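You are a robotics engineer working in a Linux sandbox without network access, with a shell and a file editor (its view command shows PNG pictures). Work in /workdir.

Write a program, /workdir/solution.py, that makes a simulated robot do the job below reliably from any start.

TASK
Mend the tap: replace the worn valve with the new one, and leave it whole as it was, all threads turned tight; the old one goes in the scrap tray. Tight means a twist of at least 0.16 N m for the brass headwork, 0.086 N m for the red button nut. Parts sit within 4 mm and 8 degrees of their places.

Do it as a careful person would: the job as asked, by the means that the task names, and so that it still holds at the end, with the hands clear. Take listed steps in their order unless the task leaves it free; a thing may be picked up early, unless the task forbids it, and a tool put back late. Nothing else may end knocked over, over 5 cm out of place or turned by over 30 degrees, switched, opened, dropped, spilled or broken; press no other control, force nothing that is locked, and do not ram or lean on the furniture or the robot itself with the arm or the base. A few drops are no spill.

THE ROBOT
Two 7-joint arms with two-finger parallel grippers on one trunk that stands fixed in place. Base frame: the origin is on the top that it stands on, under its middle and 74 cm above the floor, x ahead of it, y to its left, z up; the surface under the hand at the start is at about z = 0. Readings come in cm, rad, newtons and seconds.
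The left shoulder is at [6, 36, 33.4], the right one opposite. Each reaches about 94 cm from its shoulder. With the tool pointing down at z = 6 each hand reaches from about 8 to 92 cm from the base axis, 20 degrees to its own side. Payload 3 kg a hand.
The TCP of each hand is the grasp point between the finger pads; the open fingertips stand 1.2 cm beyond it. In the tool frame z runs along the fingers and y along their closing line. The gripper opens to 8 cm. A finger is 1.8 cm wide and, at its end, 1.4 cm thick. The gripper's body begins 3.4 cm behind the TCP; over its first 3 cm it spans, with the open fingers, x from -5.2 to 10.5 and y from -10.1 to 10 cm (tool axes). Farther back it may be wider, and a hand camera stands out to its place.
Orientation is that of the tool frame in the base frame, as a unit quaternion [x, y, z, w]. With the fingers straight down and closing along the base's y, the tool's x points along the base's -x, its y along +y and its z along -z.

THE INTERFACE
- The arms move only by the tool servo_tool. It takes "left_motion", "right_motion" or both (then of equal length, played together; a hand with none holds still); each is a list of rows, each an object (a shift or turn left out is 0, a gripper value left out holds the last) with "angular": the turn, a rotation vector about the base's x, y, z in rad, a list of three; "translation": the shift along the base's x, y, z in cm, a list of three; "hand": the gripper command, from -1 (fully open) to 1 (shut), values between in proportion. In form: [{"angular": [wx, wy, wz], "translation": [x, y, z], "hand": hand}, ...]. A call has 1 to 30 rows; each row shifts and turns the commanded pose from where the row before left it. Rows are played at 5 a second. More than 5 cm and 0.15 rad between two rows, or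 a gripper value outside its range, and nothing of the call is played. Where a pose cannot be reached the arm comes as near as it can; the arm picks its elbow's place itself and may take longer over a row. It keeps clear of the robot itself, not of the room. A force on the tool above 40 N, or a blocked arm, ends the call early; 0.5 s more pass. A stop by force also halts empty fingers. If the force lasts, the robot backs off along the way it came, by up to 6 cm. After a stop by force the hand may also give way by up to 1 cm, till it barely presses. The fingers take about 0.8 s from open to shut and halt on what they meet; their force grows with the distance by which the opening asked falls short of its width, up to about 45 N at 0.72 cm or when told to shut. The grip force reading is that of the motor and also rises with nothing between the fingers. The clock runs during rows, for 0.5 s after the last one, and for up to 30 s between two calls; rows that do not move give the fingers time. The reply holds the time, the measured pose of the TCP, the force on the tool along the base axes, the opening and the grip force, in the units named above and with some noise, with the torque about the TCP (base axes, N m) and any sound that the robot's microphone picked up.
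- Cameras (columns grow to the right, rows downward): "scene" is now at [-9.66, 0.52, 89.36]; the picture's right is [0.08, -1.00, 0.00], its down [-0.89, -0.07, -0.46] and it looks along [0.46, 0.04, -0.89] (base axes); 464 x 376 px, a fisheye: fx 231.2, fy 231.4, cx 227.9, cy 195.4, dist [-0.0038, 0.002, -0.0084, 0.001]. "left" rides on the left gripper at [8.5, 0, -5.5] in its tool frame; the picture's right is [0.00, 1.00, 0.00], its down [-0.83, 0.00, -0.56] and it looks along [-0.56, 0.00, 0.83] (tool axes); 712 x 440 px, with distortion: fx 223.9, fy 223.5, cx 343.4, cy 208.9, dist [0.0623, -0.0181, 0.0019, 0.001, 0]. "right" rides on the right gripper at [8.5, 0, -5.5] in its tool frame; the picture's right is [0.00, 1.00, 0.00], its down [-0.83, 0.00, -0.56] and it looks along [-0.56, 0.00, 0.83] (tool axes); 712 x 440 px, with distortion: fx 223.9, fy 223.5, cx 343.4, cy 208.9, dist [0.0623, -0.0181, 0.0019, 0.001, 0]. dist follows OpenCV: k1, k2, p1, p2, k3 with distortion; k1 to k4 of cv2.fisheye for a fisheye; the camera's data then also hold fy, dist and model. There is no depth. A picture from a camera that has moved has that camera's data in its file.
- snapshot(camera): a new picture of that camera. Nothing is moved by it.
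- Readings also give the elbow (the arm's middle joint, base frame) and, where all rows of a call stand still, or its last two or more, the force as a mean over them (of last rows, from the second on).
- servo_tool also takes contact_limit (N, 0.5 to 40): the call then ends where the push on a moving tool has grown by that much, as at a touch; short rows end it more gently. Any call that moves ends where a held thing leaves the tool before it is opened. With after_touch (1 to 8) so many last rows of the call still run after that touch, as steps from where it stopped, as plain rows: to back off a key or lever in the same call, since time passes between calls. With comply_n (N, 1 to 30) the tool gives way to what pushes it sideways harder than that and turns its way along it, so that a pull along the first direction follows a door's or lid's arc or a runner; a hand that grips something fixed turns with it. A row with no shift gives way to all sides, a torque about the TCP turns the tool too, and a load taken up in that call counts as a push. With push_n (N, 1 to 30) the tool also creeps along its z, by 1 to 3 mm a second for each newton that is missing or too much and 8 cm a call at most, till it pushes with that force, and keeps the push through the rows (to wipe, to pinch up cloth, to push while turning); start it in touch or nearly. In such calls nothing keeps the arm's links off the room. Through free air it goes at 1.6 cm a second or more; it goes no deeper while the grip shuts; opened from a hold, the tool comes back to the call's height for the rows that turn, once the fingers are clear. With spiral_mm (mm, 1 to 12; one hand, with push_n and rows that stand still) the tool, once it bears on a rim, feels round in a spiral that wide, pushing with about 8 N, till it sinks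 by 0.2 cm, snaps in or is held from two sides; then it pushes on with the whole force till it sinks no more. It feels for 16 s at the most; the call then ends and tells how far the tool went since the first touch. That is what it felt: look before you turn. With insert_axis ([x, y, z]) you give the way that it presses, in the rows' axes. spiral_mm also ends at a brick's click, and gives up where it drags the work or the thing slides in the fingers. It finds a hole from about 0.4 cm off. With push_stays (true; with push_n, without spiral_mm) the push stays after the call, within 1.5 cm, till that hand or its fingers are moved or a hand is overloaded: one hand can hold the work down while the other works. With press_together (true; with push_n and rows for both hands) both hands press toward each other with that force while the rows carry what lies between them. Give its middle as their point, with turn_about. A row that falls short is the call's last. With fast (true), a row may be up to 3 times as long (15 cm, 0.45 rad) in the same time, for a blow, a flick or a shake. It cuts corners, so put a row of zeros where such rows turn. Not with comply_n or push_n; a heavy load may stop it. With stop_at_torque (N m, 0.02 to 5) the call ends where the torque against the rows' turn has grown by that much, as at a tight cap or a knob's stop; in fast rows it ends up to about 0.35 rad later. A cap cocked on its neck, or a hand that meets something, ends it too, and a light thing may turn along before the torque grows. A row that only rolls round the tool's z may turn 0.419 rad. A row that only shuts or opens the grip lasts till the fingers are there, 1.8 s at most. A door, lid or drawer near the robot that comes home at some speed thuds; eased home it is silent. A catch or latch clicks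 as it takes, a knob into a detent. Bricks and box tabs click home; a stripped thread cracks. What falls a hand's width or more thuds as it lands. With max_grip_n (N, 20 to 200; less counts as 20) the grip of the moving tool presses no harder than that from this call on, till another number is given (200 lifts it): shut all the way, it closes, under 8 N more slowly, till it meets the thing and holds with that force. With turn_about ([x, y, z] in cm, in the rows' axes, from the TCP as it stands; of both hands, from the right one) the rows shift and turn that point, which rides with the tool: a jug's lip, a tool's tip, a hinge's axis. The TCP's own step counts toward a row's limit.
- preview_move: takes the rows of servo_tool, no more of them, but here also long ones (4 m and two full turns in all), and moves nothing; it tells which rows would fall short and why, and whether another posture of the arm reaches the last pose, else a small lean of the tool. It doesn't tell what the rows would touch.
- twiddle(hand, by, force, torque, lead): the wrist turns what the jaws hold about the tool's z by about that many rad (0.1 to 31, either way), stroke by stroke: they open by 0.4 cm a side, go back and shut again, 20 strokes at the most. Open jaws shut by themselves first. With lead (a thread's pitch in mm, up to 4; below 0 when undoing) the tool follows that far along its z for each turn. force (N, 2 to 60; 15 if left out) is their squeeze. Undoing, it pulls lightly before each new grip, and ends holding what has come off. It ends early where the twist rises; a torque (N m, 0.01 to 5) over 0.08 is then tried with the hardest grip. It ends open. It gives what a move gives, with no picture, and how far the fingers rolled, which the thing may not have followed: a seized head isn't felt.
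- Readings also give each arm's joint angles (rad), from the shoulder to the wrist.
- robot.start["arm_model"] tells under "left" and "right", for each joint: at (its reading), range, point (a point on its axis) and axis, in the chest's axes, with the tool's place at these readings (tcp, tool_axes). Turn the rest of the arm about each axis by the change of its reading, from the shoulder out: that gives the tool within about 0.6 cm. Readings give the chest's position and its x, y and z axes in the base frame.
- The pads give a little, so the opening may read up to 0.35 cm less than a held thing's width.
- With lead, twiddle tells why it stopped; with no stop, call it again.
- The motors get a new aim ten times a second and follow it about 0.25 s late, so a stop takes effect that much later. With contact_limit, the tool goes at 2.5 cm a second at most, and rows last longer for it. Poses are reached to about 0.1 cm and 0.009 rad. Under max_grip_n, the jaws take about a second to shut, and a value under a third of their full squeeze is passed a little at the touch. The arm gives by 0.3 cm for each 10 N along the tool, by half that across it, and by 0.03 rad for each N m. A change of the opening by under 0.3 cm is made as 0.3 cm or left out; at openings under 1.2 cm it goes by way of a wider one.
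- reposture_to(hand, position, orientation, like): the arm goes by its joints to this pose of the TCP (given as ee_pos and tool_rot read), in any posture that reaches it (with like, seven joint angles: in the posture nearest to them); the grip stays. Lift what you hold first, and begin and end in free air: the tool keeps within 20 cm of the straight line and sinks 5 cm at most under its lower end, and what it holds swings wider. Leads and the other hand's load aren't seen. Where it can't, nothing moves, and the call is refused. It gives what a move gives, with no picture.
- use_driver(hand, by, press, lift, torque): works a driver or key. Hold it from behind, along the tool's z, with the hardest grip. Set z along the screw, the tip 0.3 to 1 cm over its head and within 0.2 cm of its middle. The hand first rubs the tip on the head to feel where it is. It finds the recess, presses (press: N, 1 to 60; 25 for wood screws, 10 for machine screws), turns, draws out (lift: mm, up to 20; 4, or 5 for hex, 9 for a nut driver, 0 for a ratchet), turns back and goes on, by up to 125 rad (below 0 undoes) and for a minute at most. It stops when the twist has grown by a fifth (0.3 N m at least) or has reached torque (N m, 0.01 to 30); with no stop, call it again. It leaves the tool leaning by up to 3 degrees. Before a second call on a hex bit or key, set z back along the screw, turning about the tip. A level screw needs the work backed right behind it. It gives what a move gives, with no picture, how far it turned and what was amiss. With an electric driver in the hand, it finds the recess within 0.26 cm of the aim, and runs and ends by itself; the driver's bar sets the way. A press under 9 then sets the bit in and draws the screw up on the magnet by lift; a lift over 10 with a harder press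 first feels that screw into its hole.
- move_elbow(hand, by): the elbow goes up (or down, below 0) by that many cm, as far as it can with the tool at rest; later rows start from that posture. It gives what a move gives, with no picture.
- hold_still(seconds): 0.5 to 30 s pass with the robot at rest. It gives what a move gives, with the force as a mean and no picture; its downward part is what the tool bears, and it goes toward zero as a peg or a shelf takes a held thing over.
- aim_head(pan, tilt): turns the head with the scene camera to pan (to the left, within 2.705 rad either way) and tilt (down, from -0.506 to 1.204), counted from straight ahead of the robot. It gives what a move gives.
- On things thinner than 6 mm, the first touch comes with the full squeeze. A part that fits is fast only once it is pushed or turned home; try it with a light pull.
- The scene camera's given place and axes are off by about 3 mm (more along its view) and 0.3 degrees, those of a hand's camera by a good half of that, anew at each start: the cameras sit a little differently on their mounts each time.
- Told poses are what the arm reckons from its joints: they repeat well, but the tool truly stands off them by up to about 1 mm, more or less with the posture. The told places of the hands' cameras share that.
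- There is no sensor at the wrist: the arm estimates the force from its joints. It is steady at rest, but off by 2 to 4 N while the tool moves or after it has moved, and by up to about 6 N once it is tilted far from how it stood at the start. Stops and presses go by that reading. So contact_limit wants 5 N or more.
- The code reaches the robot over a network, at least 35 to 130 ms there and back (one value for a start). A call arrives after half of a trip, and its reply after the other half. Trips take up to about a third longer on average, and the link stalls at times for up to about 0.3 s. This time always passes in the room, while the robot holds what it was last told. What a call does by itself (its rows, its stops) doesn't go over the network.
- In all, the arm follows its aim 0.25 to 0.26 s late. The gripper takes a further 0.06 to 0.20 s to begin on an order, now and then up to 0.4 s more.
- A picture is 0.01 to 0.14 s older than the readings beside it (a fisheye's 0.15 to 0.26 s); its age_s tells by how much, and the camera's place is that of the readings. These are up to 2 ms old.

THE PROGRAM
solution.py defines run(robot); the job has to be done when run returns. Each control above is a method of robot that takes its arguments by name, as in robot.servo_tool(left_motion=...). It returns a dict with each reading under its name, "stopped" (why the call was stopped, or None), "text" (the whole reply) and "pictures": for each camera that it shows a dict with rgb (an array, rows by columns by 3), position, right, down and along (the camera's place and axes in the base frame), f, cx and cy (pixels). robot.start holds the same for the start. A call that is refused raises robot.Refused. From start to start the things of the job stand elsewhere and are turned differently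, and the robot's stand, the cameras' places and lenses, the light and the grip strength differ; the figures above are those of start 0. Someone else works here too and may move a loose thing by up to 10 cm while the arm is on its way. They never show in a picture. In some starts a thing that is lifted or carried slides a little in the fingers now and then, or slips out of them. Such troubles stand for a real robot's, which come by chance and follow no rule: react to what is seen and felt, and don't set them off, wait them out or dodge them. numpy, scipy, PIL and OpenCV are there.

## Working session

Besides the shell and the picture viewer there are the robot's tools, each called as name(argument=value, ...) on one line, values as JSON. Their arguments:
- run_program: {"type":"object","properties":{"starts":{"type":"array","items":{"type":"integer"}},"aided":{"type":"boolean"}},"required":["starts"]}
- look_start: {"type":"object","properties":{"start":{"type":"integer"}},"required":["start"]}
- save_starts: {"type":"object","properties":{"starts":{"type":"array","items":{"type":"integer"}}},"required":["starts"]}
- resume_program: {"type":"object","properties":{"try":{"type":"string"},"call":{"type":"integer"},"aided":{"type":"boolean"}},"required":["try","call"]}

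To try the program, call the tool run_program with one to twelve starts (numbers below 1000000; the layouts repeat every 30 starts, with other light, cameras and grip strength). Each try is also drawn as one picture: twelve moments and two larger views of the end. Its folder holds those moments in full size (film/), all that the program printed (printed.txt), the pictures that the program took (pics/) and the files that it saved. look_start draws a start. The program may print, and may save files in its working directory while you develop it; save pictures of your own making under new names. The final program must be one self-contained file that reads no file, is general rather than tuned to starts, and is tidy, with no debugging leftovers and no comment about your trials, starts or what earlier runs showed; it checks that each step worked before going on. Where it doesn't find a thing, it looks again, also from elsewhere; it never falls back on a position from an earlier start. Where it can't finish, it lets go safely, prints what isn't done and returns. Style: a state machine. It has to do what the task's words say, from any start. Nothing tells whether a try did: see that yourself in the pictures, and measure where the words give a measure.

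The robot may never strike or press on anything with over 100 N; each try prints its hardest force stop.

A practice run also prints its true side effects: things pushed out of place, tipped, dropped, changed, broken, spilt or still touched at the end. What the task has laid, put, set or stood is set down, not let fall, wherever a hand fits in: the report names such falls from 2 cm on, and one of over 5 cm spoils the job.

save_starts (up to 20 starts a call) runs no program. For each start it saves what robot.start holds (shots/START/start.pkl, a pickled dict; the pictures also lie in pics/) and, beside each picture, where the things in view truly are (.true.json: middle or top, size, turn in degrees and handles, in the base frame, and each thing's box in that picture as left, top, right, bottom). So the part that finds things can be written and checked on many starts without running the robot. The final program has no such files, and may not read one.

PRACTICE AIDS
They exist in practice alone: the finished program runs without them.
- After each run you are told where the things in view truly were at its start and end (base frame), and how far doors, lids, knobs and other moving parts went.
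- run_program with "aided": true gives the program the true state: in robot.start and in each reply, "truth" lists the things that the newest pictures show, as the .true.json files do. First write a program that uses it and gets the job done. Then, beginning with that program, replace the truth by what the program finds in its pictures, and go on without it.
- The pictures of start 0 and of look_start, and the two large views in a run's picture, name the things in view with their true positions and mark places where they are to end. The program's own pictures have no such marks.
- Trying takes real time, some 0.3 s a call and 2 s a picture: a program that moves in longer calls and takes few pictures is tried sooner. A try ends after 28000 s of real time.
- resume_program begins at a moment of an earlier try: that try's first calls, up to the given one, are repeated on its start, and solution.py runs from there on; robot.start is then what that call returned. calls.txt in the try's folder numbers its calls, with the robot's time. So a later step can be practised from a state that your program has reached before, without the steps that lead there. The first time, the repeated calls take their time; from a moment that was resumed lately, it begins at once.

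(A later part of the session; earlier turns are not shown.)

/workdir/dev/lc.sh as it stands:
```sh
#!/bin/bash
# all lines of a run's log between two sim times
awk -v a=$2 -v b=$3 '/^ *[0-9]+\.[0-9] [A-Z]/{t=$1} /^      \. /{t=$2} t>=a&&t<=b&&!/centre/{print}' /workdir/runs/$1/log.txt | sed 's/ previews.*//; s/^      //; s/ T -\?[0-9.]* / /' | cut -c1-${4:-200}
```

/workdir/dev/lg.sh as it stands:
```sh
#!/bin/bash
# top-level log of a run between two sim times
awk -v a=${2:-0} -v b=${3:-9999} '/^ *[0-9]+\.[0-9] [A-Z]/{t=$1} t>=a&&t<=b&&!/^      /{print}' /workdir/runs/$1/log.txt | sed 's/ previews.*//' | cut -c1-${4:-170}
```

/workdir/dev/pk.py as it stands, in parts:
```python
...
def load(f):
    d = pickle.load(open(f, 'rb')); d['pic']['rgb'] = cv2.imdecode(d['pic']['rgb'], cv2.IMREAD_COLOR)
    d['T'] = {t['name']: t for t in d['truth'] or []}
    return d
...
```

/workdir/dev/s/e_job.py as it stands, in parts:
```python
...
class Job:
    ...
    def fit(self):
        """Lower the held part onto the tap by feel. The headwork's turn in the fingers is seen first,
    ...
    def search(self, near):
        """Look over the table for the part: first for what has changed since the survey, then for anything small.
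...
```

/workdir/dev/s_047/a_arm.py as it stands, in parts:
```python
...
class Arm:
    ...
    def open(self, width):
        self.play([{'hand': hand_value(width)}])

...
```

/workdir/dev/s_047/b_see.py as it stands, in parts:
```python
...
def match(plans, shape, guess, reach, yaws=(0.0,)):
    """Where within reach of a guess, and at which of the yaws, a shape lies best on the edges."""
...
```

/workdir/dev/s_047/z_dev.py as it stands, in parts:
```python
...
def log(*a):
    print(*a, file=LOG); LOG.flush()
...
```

```bash
cd /workdir; python3 - <<'E'
import pickle,glob
fs=sorted(glob.glob('/workdir/runs/047_start139/*.pk'))
last=None
for f in fs:
    K=pickle.load(open(f,'rb'))['known']; t=K.get('pillar tap'); k=(t['centre'],t['yaw'],K.get('new valve',{}).get('centre'))
    if k!=last: print(f.split('/')[-1],k); last=k
E
dev/lg.sh 047_start139 330 700 140 | grep -v first_in | head -40
```

```text
001_survey_nut.pk ([20.4, 2.8, 4.8], -48.0, [27.0, 32.0, 2.6])
012_find_valve.pk ([20.4, 2.8, 4.8], -48.0, [29.0, 29.8, 2.6])
013_find_headwork.pk ([20.4, 2.8, 4.8], -48.0, [21.6, 3.7, 9.8])
018_resight_headwork.pk ([20.3, 2.8, 4.8], -48.0, [21.5, 3.8, 9.8])
042_find_headwork.pk ([20.4, 2.8, 4.8], -49.0, [21.5, 4.0, 9.8])
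043_find_headwork.pk ([19.9, 1.9, 4.8], -52.0, [21.1, 2.9, 9.8])
044_resight_headwork.pk ([20.0, 1.6, 4.8], -53.0, [21.2, 2.5, 9.8])
053_find_headwork.pk ([18.4, -2.8, 4.8], -72.0, [19.6, -2.5, 9.8])
054_find_headwork.pk ([18.4, -3.2, 4.8], -73.0, [19.8, -2.9, 9.8])
074_find_headwork.pk ([17.4, -4.3, 4.9], -79.0, [18.7, -4.1, 9.9])
075_find_headwork.pk ([17.4, -4.3, 4.8], -79.0, [18.8, -4.1, 9.8])
076_find_headwork.pk ([20.6, -5.6, 4.8], -81.0, [22.1, -5.4, 9.8])
 346.0 FIND worn valve
   examine [31.7, -20.8] -> [31.72, -20.83, 2.05] yaw 6 tilt 0 score 0.81 | true [31.7, -20.8, 2.1] yaw -48.0 tilt 0
 357.2 FIND new valve
   examine [27.1, 31.8] -> [26.98, 31.96, 2.55] yaw 8 tilt 0 score 0.77 | true [27.0, 32.0, 2.6] yaw -90.0 tilt 0
 363.2 PICK new valve
   TROUBLE in pick : it is not between the fingers
 371.8 RECOVER new valve
 382.0 FIND new valve
   examine [27.0, 32.0] -> [28.97, 29.73, 2.55] yaw -5 tilt 0 score 0.69 | true [29.0, 29.8, 2.6] yaw -90.0 tilt 0
 386.9 PICK new valve
 401.3 FIT new valve
 412.4 CHECK new valve
   feel foot-seat -0.05
 421.4 FIND brass headwork
   examine [41.5, -30.4] -> [41.51, -30.43, 3.35] yaw 60 tilt 0 score 0.57 | true [41.6, -30.4, 3.3] yaw -119.0 tilt 0
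 426.0 PICK brass headwork
 447.4 FIT brass headwork
   in hand [41.4, -30.43, 4.85] yaw 64 tilt 0 score 0.08 expected 60
   contact [21.5, 3.8, 12.8] yaw 38.0 tilt 0 wanted 42 axis [21.45, 3.76]
 459.5 SCREW brass headwork
 503.9 TIGHTEN_HEADWORK brass headwork
   feel foot-seat -0.06
   see_on_tap [21.44, 3.75, 12.25] yaw 36 tilt 0 score 0.53 | true [21.5, 3.8, 12.3] yaw 36.0 tilt 0
   feel foot-seat -0.06
   see_on_tap [21.44, 3.76, 12.25] yaw 35 tilt 0 score 0.51 | true [21.5, 3.8, 12.3] yaw 36.0 tilt 0
 559.2 CHECK brass headwork
   TROUBLE in feel : it is not on the tap
   TROUBLE in check : it is not on the tap
 567.7 RECOVER brass headwork
 576.9 RESIGHT brass headwork
 585.1 FIND brass headwork
   examine [26.5, 18.4] -> None | true [21.5, 3.8, 12.3] yaw 36.0 tilt 0
   examine [31.6, -21.1] -> None | true [21.5, 3.8, 12.3] yaw 36.0 tilt 0 (old)
   examine [33.6, -7.5] -> None | true [21.5, 3.8, 12.3] yaw 36.0 tilt 0 (old)
   examine [22.2, -24.6] -> None | true [21.5, 3.8, 12.3] yaw 36.0 tilt 0
   examine [30.2, 2.9] -> None | true [21.5, 3.8, 12.3] yaw 36.0 tilt 0
   examine [32.1, -29.1] -> None | true [21.5, 3.8, 12.3] yaw 36.0 tilt 0
   examine [37.2, -18.5] -> None | true [21.5, 3.8, 12.3] yaw 36.0 tilt 0 (old)
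   examine [21.7, 12.8] -> None | true [21.5, 3.8, 12.3] yaw 36.0 tilt 0
   examine [19.0, -7.2] -> None | true [21.5, 3.8, 12.3] yaw 36.0 tilt 0
```

```bash
cd /workdir; dev/lc.sh 047_start139 532 568 150 | grep -v "^find_part\|first_in"
```

```text
.  532.0 servo 1   [24.04, 9.15, 19.03] F [-1.6, -1.1, -2.5] w 7.96 q [2.8, -1.2, -1.5, 2.3, -1.3, 1.3, 0.8] 
.  533.5 servo 4   [23.97, 9.19, 18.99] F [-0.8, -0.7, -1.0] w 7.96 q [2.9, -1.3, -1.5, 2.3, -1.3, 1.5, -0.7] 
.  535.0 servo 2 [0.44999999999999996]  [21.58, 3.68, 18.98] F [0.2, 1.1, -1.8] w 2.21 q [2.7, -1.4, -1.4, 2.5, -1.3, 1.5, -0.7] 
.  535.9 servo 1   [21.41, 3.79, 18.51] F [-0.7, -0.6, -0.8] w 2.21 q [2.7, -1.4, -1.4, 2.5, -1.3, 1.5, -0.7] 
.  539.5 servo 15  {'contact_limit': 7} [21.38, 3.83, 12.89] F [-1.2, -1.2, -0.5] w 2.21 q [2.7, -1.4, -1.6, 2.5, -1.5, 1.4, -0.7] 
.  541.3 servo 8  {'contact_limit': 6} [21.39, 3.82, 12.32] F [-0.2, -1.8, 0.0] w 2.21 q [2.7, -1.4, -1.6, 2.5, -1.5, 1.4, -0.7] stopped in row 6 (rig
   feel foot-seat -0.06
.  542.1 servo 1   [21.39, 3.83, 12.52] F [0.5, -1.1, -0.9] w 2.21 q [2.7, -1.4, -1.6, 2.5, -1.5, 1.4, -0.7] 
.  543.5 servo 1 [0.125]  [21.38, 3.82, 12.52] F [0.0, -1.2, -1.3] w 3.5 q [2.7, -1.4, -1.6, 2.5, -1.5, 1.4, -0.6] 
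.  544.3 servo 1  {'contact_limit': 9} [21.38, 3.82, 12.52] F [-0.1, -1.3, -1.3] w 3.5 q [2.7, -1.4, -1.6, 2.5, -1.5, 1.4, -0.6] 
.  545.2 servo 1   [21.38, 3.81, 12.69] F [-0.5, -1.6, -1.4] w 3.5 q [2.7, -1.4, -1.6, 2.5, -1.5, 1.4, -0.7] 
.  546.2 servo 1 [0.44999999999999996]  [21.38, 3.81, 12.68] F [-0.4, -1.6, -1.4] w 2.21 q [2.7, -1.4, -1.6, 2.5, -1.5, 1.4, -0.7] 
.  547.8 servo 5  {'contact_limit': 6} [21.37, 3.85, 12.33] F [-1.0, -1.3, -0.6] w 2.21 q [2.7, -1.4, -1.6, 2.5, -1.5, 1.4, -0.6] stopped in row 5 (ri
.  548.8 servo 1 [1.0] {'max_grip_n': 200} [21.35, 3.8, 12.33] F [-3.2, -0.2, -0.8] w 1.76 q [2.7, -1.4, -1.6, 2.5, -1.5, 1.4, -0.7] 
.  552.6 servo 16   [21.42, 3.78, 12.45] F [-0.5, -1.2, 3.0] w 1.75 q [2.7, -1.3, -1.6, 2.5, -1.4, 1.3, 0.9] 
.  553.4 servo 1   [21.42, 3.78, 12.45] F [-0.4, -1.2, 3.1] w 1.75 q [2.7, -1.3, -1.6, 2.5, -1.4, 1.3, 0.9] 
.  554.6 servo 1 [0.125]  [21.44, 3.8, 12.35] F [-1.2, -0.4, 0.2] w 3.55 q [2.7, -1.3, -1.6, 2.5, -1.5, 1.3, 0.9] 
.  555.8 servo 3   [21.4, 3.77, 17.21] F [-0.5, -0.8, -1.0] w 3.55 q [2.7, -1.3, -1.5, 2.5, -1.3, 1.4, 0.9] 
.  556.8 servo 1   [21.43, 3.78, 17.58] F [-0.9, -0.5, -0.7] w 3.55 q [2.7, -1.3, -1.5, 2.5, -1.3, 1.4, 0.9] 
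.  558.4 servo 2 [-1.0]  [23.85, 9.22, 17.56] F [-1.5, -2.1, -1.5] w 7.94 q [2.9, -1.2, -1.6, 2.3, -1.3, 1.3, 0.9] 
.  559.2 servo 1   [23.93, 9.22, 16.94] F [-0.9, -1.3, -0.6] w 7.94 q [2.9, -1.2, -1.6, 2.3, -1.3, 1.3, 0.9] 
   see_on_tap [21.44, 3.76, 12.25] yaw 35 tilt 0 score 0.51 | true [21.5, 3.8, 12.3] yaw 36.0 tilt 0
 559.2 CHECK brass headwork
.  560.3 servo 1   [23.94, 9.18, 19.17] F [-0.4, -0.8, -1.8] w 7.94 q [2.8, -1.2, -1.5, 2.3, -1.2, 1.3, 0.8] 
.  561.8 servo 2 [0.44999999999999996]  [21.52, 3.75, 19.21] F [-0.5, 0.9, -1.7] w 2.18 q [2.7, -1.2, -1.4, 2.5, -1.2, 1.3, 0.9] 
.  565.5 servo 15  {'contact_limit': 7} [21.54, 3.76, 13.62] F [-0.1, -0.1, 0.5] w 2.18 q [2.7, -1.2, -1.6, 2.5, -1.4, 1.2, 0.9] 
.  567.7 servo 8  {'contact_limit': 6} [21.49, 3.8, 12.55] F [-0.7, -0.6, 0.3] w 2.18 q [2.7, -1.2, -1.6, 2.5, -1.4, 1.2, 0.9] 
   TROUBLE in feel : it is not on the tap
   TROUBLE in check : it is not on the tap
 567.7 RECOVER brass headwork
```

```bash
cd /workdir; q() { dev/lc.sh $1 $2 $3 200 | awk '/^ *[0-9.]+ [A-Z]/||/TROUBLE/{print; next} /servo|repos|move_/{if($4>=8||$3!="servo"){match($0,/q \[[^]]*\]/); s=substr($0,RSTART,RLENGTH); match($0,/\[-?[0-9.]+, -?[0-9.]+, -?[0-9.]+\]/); print $2,$3,$4,substr($0,RSTART,RLENGTH),s}}'; }; q 047_start139 426 530; echo; grep -n "TROUBLE" runs/047_start133/log.txt | head; grep -A1 "TROUBLE" runs/047_start133/log.txt | grep RECOVER | cut -c1-40
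```

```text
 426.0 PICK brass headwork
434.1 servo 10 [41.54, -30.44, 3.6] q [0.6, 0.3, -0.3, 2.8, 0.7, 0.1, -2.7]
 447.4 FIT brass headwork
454.4 servo 21 [21.44, 3.71, 15.97] q [2.4, -0.1, -1.3, 2.6, -0.2, 0.6, -2.2]
459.5 servo 20 [21.42, 3.75, 13.04] q [2.4, 0.1, -1.1, 2.6, 0.2, 0.5, -2.5]
 459.5 SCREW brass headwork
463.1 servo 11 [21.49, 3.73, 12.93] q [2.8, 0.6, -1.4, 2.6, 1.0, 0.8, 1.0]
471.0 servo 13 [21.51, 3.69, 12.97] q [2.1, 0.1, -0.8, 2.6, 0.1, 0.4, -3.3]
478.6 servo 13 [21.48, 3.75, 12.64] q [2.7, 0.5, -1.4, 2.6, 0.9, 0.7, 1.1]
482.9 servo 13 [21.41, 3.76, 12.58] q [1.9, 0.1, -0.7, 2.6, 0.1, 0.4, -3.3]
490.4 servo 13 [21.49, 3.75, 12.51] q [2.6, 0.3, -1.3, 2.6, 0.6, 0.5, 1.3]
494.6 servo 13 [21.41, 3.7, 12.51] q [1.8, 0.1, -0.6, 2.6, 0.1, 0.4, -3.3]
502.2 servo 11 [21.47, 3.77, 12.38] q [2.2, 0.1, -1.0, 2.6, 0.2, 0.4, 0.6]
 503.9 TIGHTEN_HEADWORK brass headwork
511.3 servo 15 [21.44, 3.72, 12.84] q [2.8, -0.5, -1.7, 2.6, -0.8, 0.6, -1.0]
513.2 servo 8 [21.45, 3.71, 12.32] q [2.9, -0.5, -1.8, 2.6, -0.9, 0.6, -0.9]
524.1 servo 16 [21.42, 3.77, 12.39] q [2.9, -0.5, -1.8, 2.6, -0.9, 0.6, 0.6]

29:   TROUBLE in feel : the hand cannot get there
30:   TROUBLE in take : the hand cannot get there
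394:   TROUBLE in feel : the hand cannot get there
395:   TROUBLE in tighten_headwork : the hand cannot get there
553:   TROUBLE in feel : the hand cannot get there
554:   TROUBLE in tighten_headwork : the hand cannot get there
  34.9 RECOVER red button nut previews 0
 519.6 RECOVER brass headwork previews 6
 724.7 RECOVER brass headwork previews 7
```

```bash
cd /workdir; for n in 29 394 553; do sed -n "$((n-5)),$((n-1))p" runs/047_start133/log.txt | sed 's/^      //; s/ T -\?[0-9.]* / /' | cut -c1-150; echo; done; python3 - <<'E'
import glob,re,numpy as np
# joint-1 and joint-3 extremes while at the tap, per run
for f in sorted(glob.glob('/workdir/runs/04[67]*/log.txt')):
    st=None; Q={}
    for l in open(f):
        m=re.match(r' *([\d.]+) ([A-Z_]+) (.*) previews',l)
        if m: st=m[2][:5]+' '+m[3].split()[-1][:4]
        m=re.search(r' q (\[.*?\])',l)
        if m and st[:5] in ('TAKE ','UNSCR','SCREW','TIGHT','CHECK'): Q.setdefault(st,[]).append(eval(m[1]))
    print(f.split('/')[-2],[(k,np.abs(v)[:,0].max(),np.abs(v)[:,2].max()) for k,v in Q.items() if np.abs(v)[:,2].max()>1.25 or np.abs(v)[:,0].max()>2])
E
```

```text
locate LEAFLET [39.47, 51.86, 0.0] yaw 4 tilt 0 score 0.50
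locate LEAFLET [39.47, 51.86, 0.0] yaw 4 tilt 0 score 0.50
locate TRAY [27.69, -14.61, 2.5] yaw 70 tilt 0 score 0.45
  26.0 TAKE red button nut previews 0 cpu 15
.   34.9 servo 10   [21.23, 18.53, 19.47] F [-0.9, -0.8, 2.1] w 8.0 q [1.0, 0.2, 0.3, 2.1, -0.1, 0.8, 0.3] 

.  517.1 servo 1   [23.23, 24.15, 16.24] F [-1.9, -1.2, 1.0] w 8.0 q [0.9, 0.5, 0.4, 1.9, -0.3, 0.8, 0.2] 
find_part 1 [21.28, 18.41, 12.25] yaw 27 tilt 0 score 0.59
   see_on_tap [21.28, 18.41, 12.25] yaw 27 tilt 0 score 0.59 | true [21.2, 18.4, 12.3] yaw 28.0 tilt 0
.  518.3 servo 1   [23.2, 24.12, 18.56] F [-1.8, -0.6, 0.2] w 8.0 q [0.9, 0.4, 0.4, 1.9, -0.2, 0.8, 0.2] 
.  519.6 servo 12 [0.44999999999999996]  [23.2, 24.12, 18.51] F [-2.2, -1.0, -0.2] w 2.23 q [0.9, 0.4, 0.4, 1.9, -0.2, 0.8, 0.2] 

.  721.5 servo 1   [23.16, 24.07, 16.22] F [-0.5, -0.5, 0.3] w 7.94 q [1.1, 0.4, 0.2, 1.9, -0.1, 0.8, 0.1] 
find_part 1 [21.29, 18.39, 12.25] yaw 112 tilt 0 score 0.58
   see_on_tap [21.29, 18.39, 12.25] yaw 112 tilt 0 score 0.58 | true [21.2, 18.4, 12.3] yaw 113.0 tilt 0
.  723.4 servo 1   [23.12, 24.06, 18.51] F [-1.4, -0.6, 0.1] w 7.94 q [0.6, 0.5, 0.8, 1.9, -0.5, 0.9, 0.4] 
.  724.7 servo 12 [0.44999999999999996]  [23.16, 24.05, 18.46] F [-1.7, -0.2, 0.6] w 2.23 q [0.6, 0.5, 0.8, 1.9, -0.5, 0.9, 0.4] 

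046_start120 [('UNSCR nut', np.float64(0.5), np.float64(1.3)), ('UNSCR head', np.float64(0.7), np.float64(1.3)), ('CHECK valv', np.float64(0.7), np.float64(1.6))]
046_start53 [('SCREW head', np.float64(0.3), np.float64(1.5)), ('TIGHT head', np.float64(0.4), np.float64(1.4)), ('CHECK head', np.float64(0.7), np.float64(1.3))]
047_start130 [('UNSCR head', np.float64(0.4), np.float64(1.4))]
047_start131 []
047_start132 [('UNSCR head', np.float64(0.5), np.float64(1.4))]
047_start133 []
047_start134 []
047_start135 []
047_start136 [('TAKE head', np.float64(0.5), np.float64(1.9)), ('UNSCR head', np.float64(1.2), np.float64(2.5))]
047_start137 []
047_start138 [('TAKE head', np.float64(0.4), np.float64(1.4)), ('UNSCR head', np.float64(0.5), np.float64(1.5))]
047_start139 [('UNSCR head', np.float64(0.5), np.float64(1.6)), ('SCREW head', np.float64(2.8), np.float64(1.4)), ('TIGHT head', np.float64(2.9), np.float64(1.8)), ('CHECK head', np.float64(2.8), np.float64(1.6))]
```

```bash
cd /workdir; python3 - <<'E'
import pickle,glob,re,math
w=lambda a,p:(a+p/2)%p-p/2
for d in sorted(glob.glob('runs/04[367]_*')+glob.glob('runs/032_*')):
    fs=sorted(glob.glob(d+'/*.pk')); fit=[f for f in fs if 'fit_nut' in f]
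    if not fit: continue
    g=lambda f,n: pickle.load(open(f,'rb'))['known'].get(n,{}).get('yaw',float('nan'))
    pre=[f for f in fs if 'find_handle' in f][-1]
    L=open(d+'/log.txt').read()
    ex=re.findall(r'FIND cross handle.*?examine .*? -> \[.*?\] yaw (-?\d+)',L,re.S)[-1]
    sq=re.findall(r'see_on_tap \[[^\]]*12.25\] yaw (-?\d+)',L)[-1]
    seg=L[L.rindex('FIT cross handle'):]; seg=seg[:seg.index('CHECK')]
    h0=g(fs[3],'cross handle'); hw=g(pre,'brass headwork')
    print(d[5:],'square-orig',w(hw-h0,90),'sq.vision',w(float(sq)-hw,90),'pick.vision',w(float(ex)-g(pre,'cross handle'),90),'| fitted-square',w(g(fit[-1],'cross handle')-hw,90),'end-square',w(g(fs[-1],'cross handle')-hw,90),'spirals',seg.count('spiral'))
E
```

```text
032_start15 square-orig -1.0 sq.vision 0.0 pick.vision -1.0 | fitted-square 1.0 end-square 1.0 spirals 0
032_start16 square-orig 1.0 sq.vision -2.0 pick.vision -1.0 | fitted-square -2.0 end-square -2.0 spirals 1
032_start19 square-orig -2.0 sq.vision 0.0 pick.vision -1.0 | fitted-square 1.0 end-square 1.0 spirals 0
032_start20 square-orig -1.0 sq.vision -1.0 pick.vision -1.0 | fitted-square 0.0 end-square -1.0 spirals 0
032_start21 square-orig 0.0 sq.vision 0.0 pick.vision -1.0 | fitted-square 0.0 end-square 0.0 spirals 0
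032_start22 square-orig 0.0 sq.vision -1.0 pick.vision -1.0 | fitted-square 0.0 end-square -1.0 spirals 0
032_start24 square-orig -10.0 sq.vision 1.0 pick.vision -1.0 | fitted-square 1.0 end-square 1.0 spirals 1
032_start25 square-orig -1.0 sq.vision -2.0 pick.vision -1.0 | fitted-square -1.0 end-square -1.0 spirals 0
032_start27 square-orig -2.0 sq.vision 0.0 pick.vision 0.0 | fitted-square 1.0 end-square 1.0 spirals 0
032_start9 square-orig -3.0 sq.vision 0.0 pick.vision -1.0 | fitted-square 1.0 end-square 1.0 spirals 0
043_start120 square-orig 13.0 sq.vision 0.0 pick.vision -1.0 | fitted-square 0.0 end-square 0.0 spirals 1
043_start128 square-orig 4.0 sq.vision -1.0 pick.vision 0.0 | fitted-square 0.0 end-square 0.0 spirals 0
046_start120 square-orig -1.0 sq.vision 1.0 pick.vision 0.0 | fitted-square 1.0 end-square 1.0 spirals 1
046_start53 square-orig -5.0 sq.vision 0.0 pick.vision -1.0 | fitted-square 1.0 end-square 1.0 spirals 0
047_start130 square-orig -4.0 sq.vision -1.0 pick.vision -1.0 | fitted-square 0.0 end-square 3.0 spirals 0
047_start131 square-orig 0.0 sq.vision 0.0 pick.vision -1.0 | fitted-square 1.0 end-square 1.0 spirals 0
047_start132 square-orig -1.0 sq.vision 0.0 pick.vision 0.0 | fitted-square 1.0 end-square 1.0 spirals 0
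047_start133 square-orig -8.0 sq.vision 0.0 pick.vision -1.0 | fitted-square 1.0 end-square 0.0 spirals 0
047_start134 square-orig -2.0 sq.vision -1.0 pick.vision -1.0 | fitted-square 0.0 end-square 0.0 spirals 0
047_start135 square-orig 1.0 sq.vision -2.0 pick.vision -1.0 | fitted-square -1.0 end-square -1.0 spirals 0
047_start136 square-orig -3.0 sq.vision -1.0 pick.vision 0.0 | fitted-square 0.0 end-square 9.0 spirals 0
047_start137 square-orig -3.0 sq.vision 0.0 pick.vision -1.0 | fitted-square 0.0 end-square 0.0 spirals 0
047_start138 square-orig -2.0 sq.vision 0.0 pick.vision -1.0 | fitted-square 1.0 end-square 1.0 spirals 0
```

```bash
cd /workdir; ls dev dev/s; wc -l dev/s/*; cat dev/mk2.sh; cat dev/ed.py
```

```text
dev:
arm.py
base.py
cam.py
clean_042.py
clean_047.py
e1.py
e10.py
e11.py
e12.py
e13.py
e14.py
e15.py
e16.py
e17.py
e18.py
e2.py
e3.py
e4.py
e5.py
e6.py
e7.py
e8.py
e9.py
ed.py
ends.py
j1.py
j2.py
last_inj.py
lc.sh
lg.sh
lib0.py
lib1.py
match.py
mk.sh
mk2.sh
mont.py
pk.py
s
s_025
s_029
s_031
s_033
s_040
s_041
s_047
shapes.py
t_cal.py
t_fit.py
t_grip.py
t_look.py
t_post.py
t_prof.py
t_search.py
t_search2.py
t_sur.py
t_wide.py
view.py

dev/s:
a_arm.py
b_see.py
c_things.py
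d_room.py
e_job.py
x1.py
x2.py
x3.py
x4.py
x5.py
z_dev.py
  184 dev/s/a_arm.py
  168 dev/s/b_see.py
  185 dev/s/c_things.py
  233 dev/s/d_room.py
  784 dev/s/e_job.py
   44 dev/s/x1.py
   31 dev/s/x2.py
   32 dev/s/x3.py
   46 dev/s/x4.py
   15 dev/s/x5.py
   81 dev/s/z_dev.py
 1803 total
#!/bin/bash
cd /workdir/dev/s; cat a_arm.py b_see.py c_things.py d_room.py e_job.py "$@" > /workdir/solution.py; python3 -m py_compile /workdir/solution.py && wc -l /workdir/solution.py
def sub(f, a, b):
    f='/workdir/dev/s/'+{'A':'a_arm','B':'b_see','C':'c_things','D':'d_room','J':'e_job','Z':'z_dev'}.get(f,f)+'.py'
    s=open(f).read(); assert s.count(a)==1, (f, a, s.count(a)); open(f,'w').write(s.replace(a,b))
```

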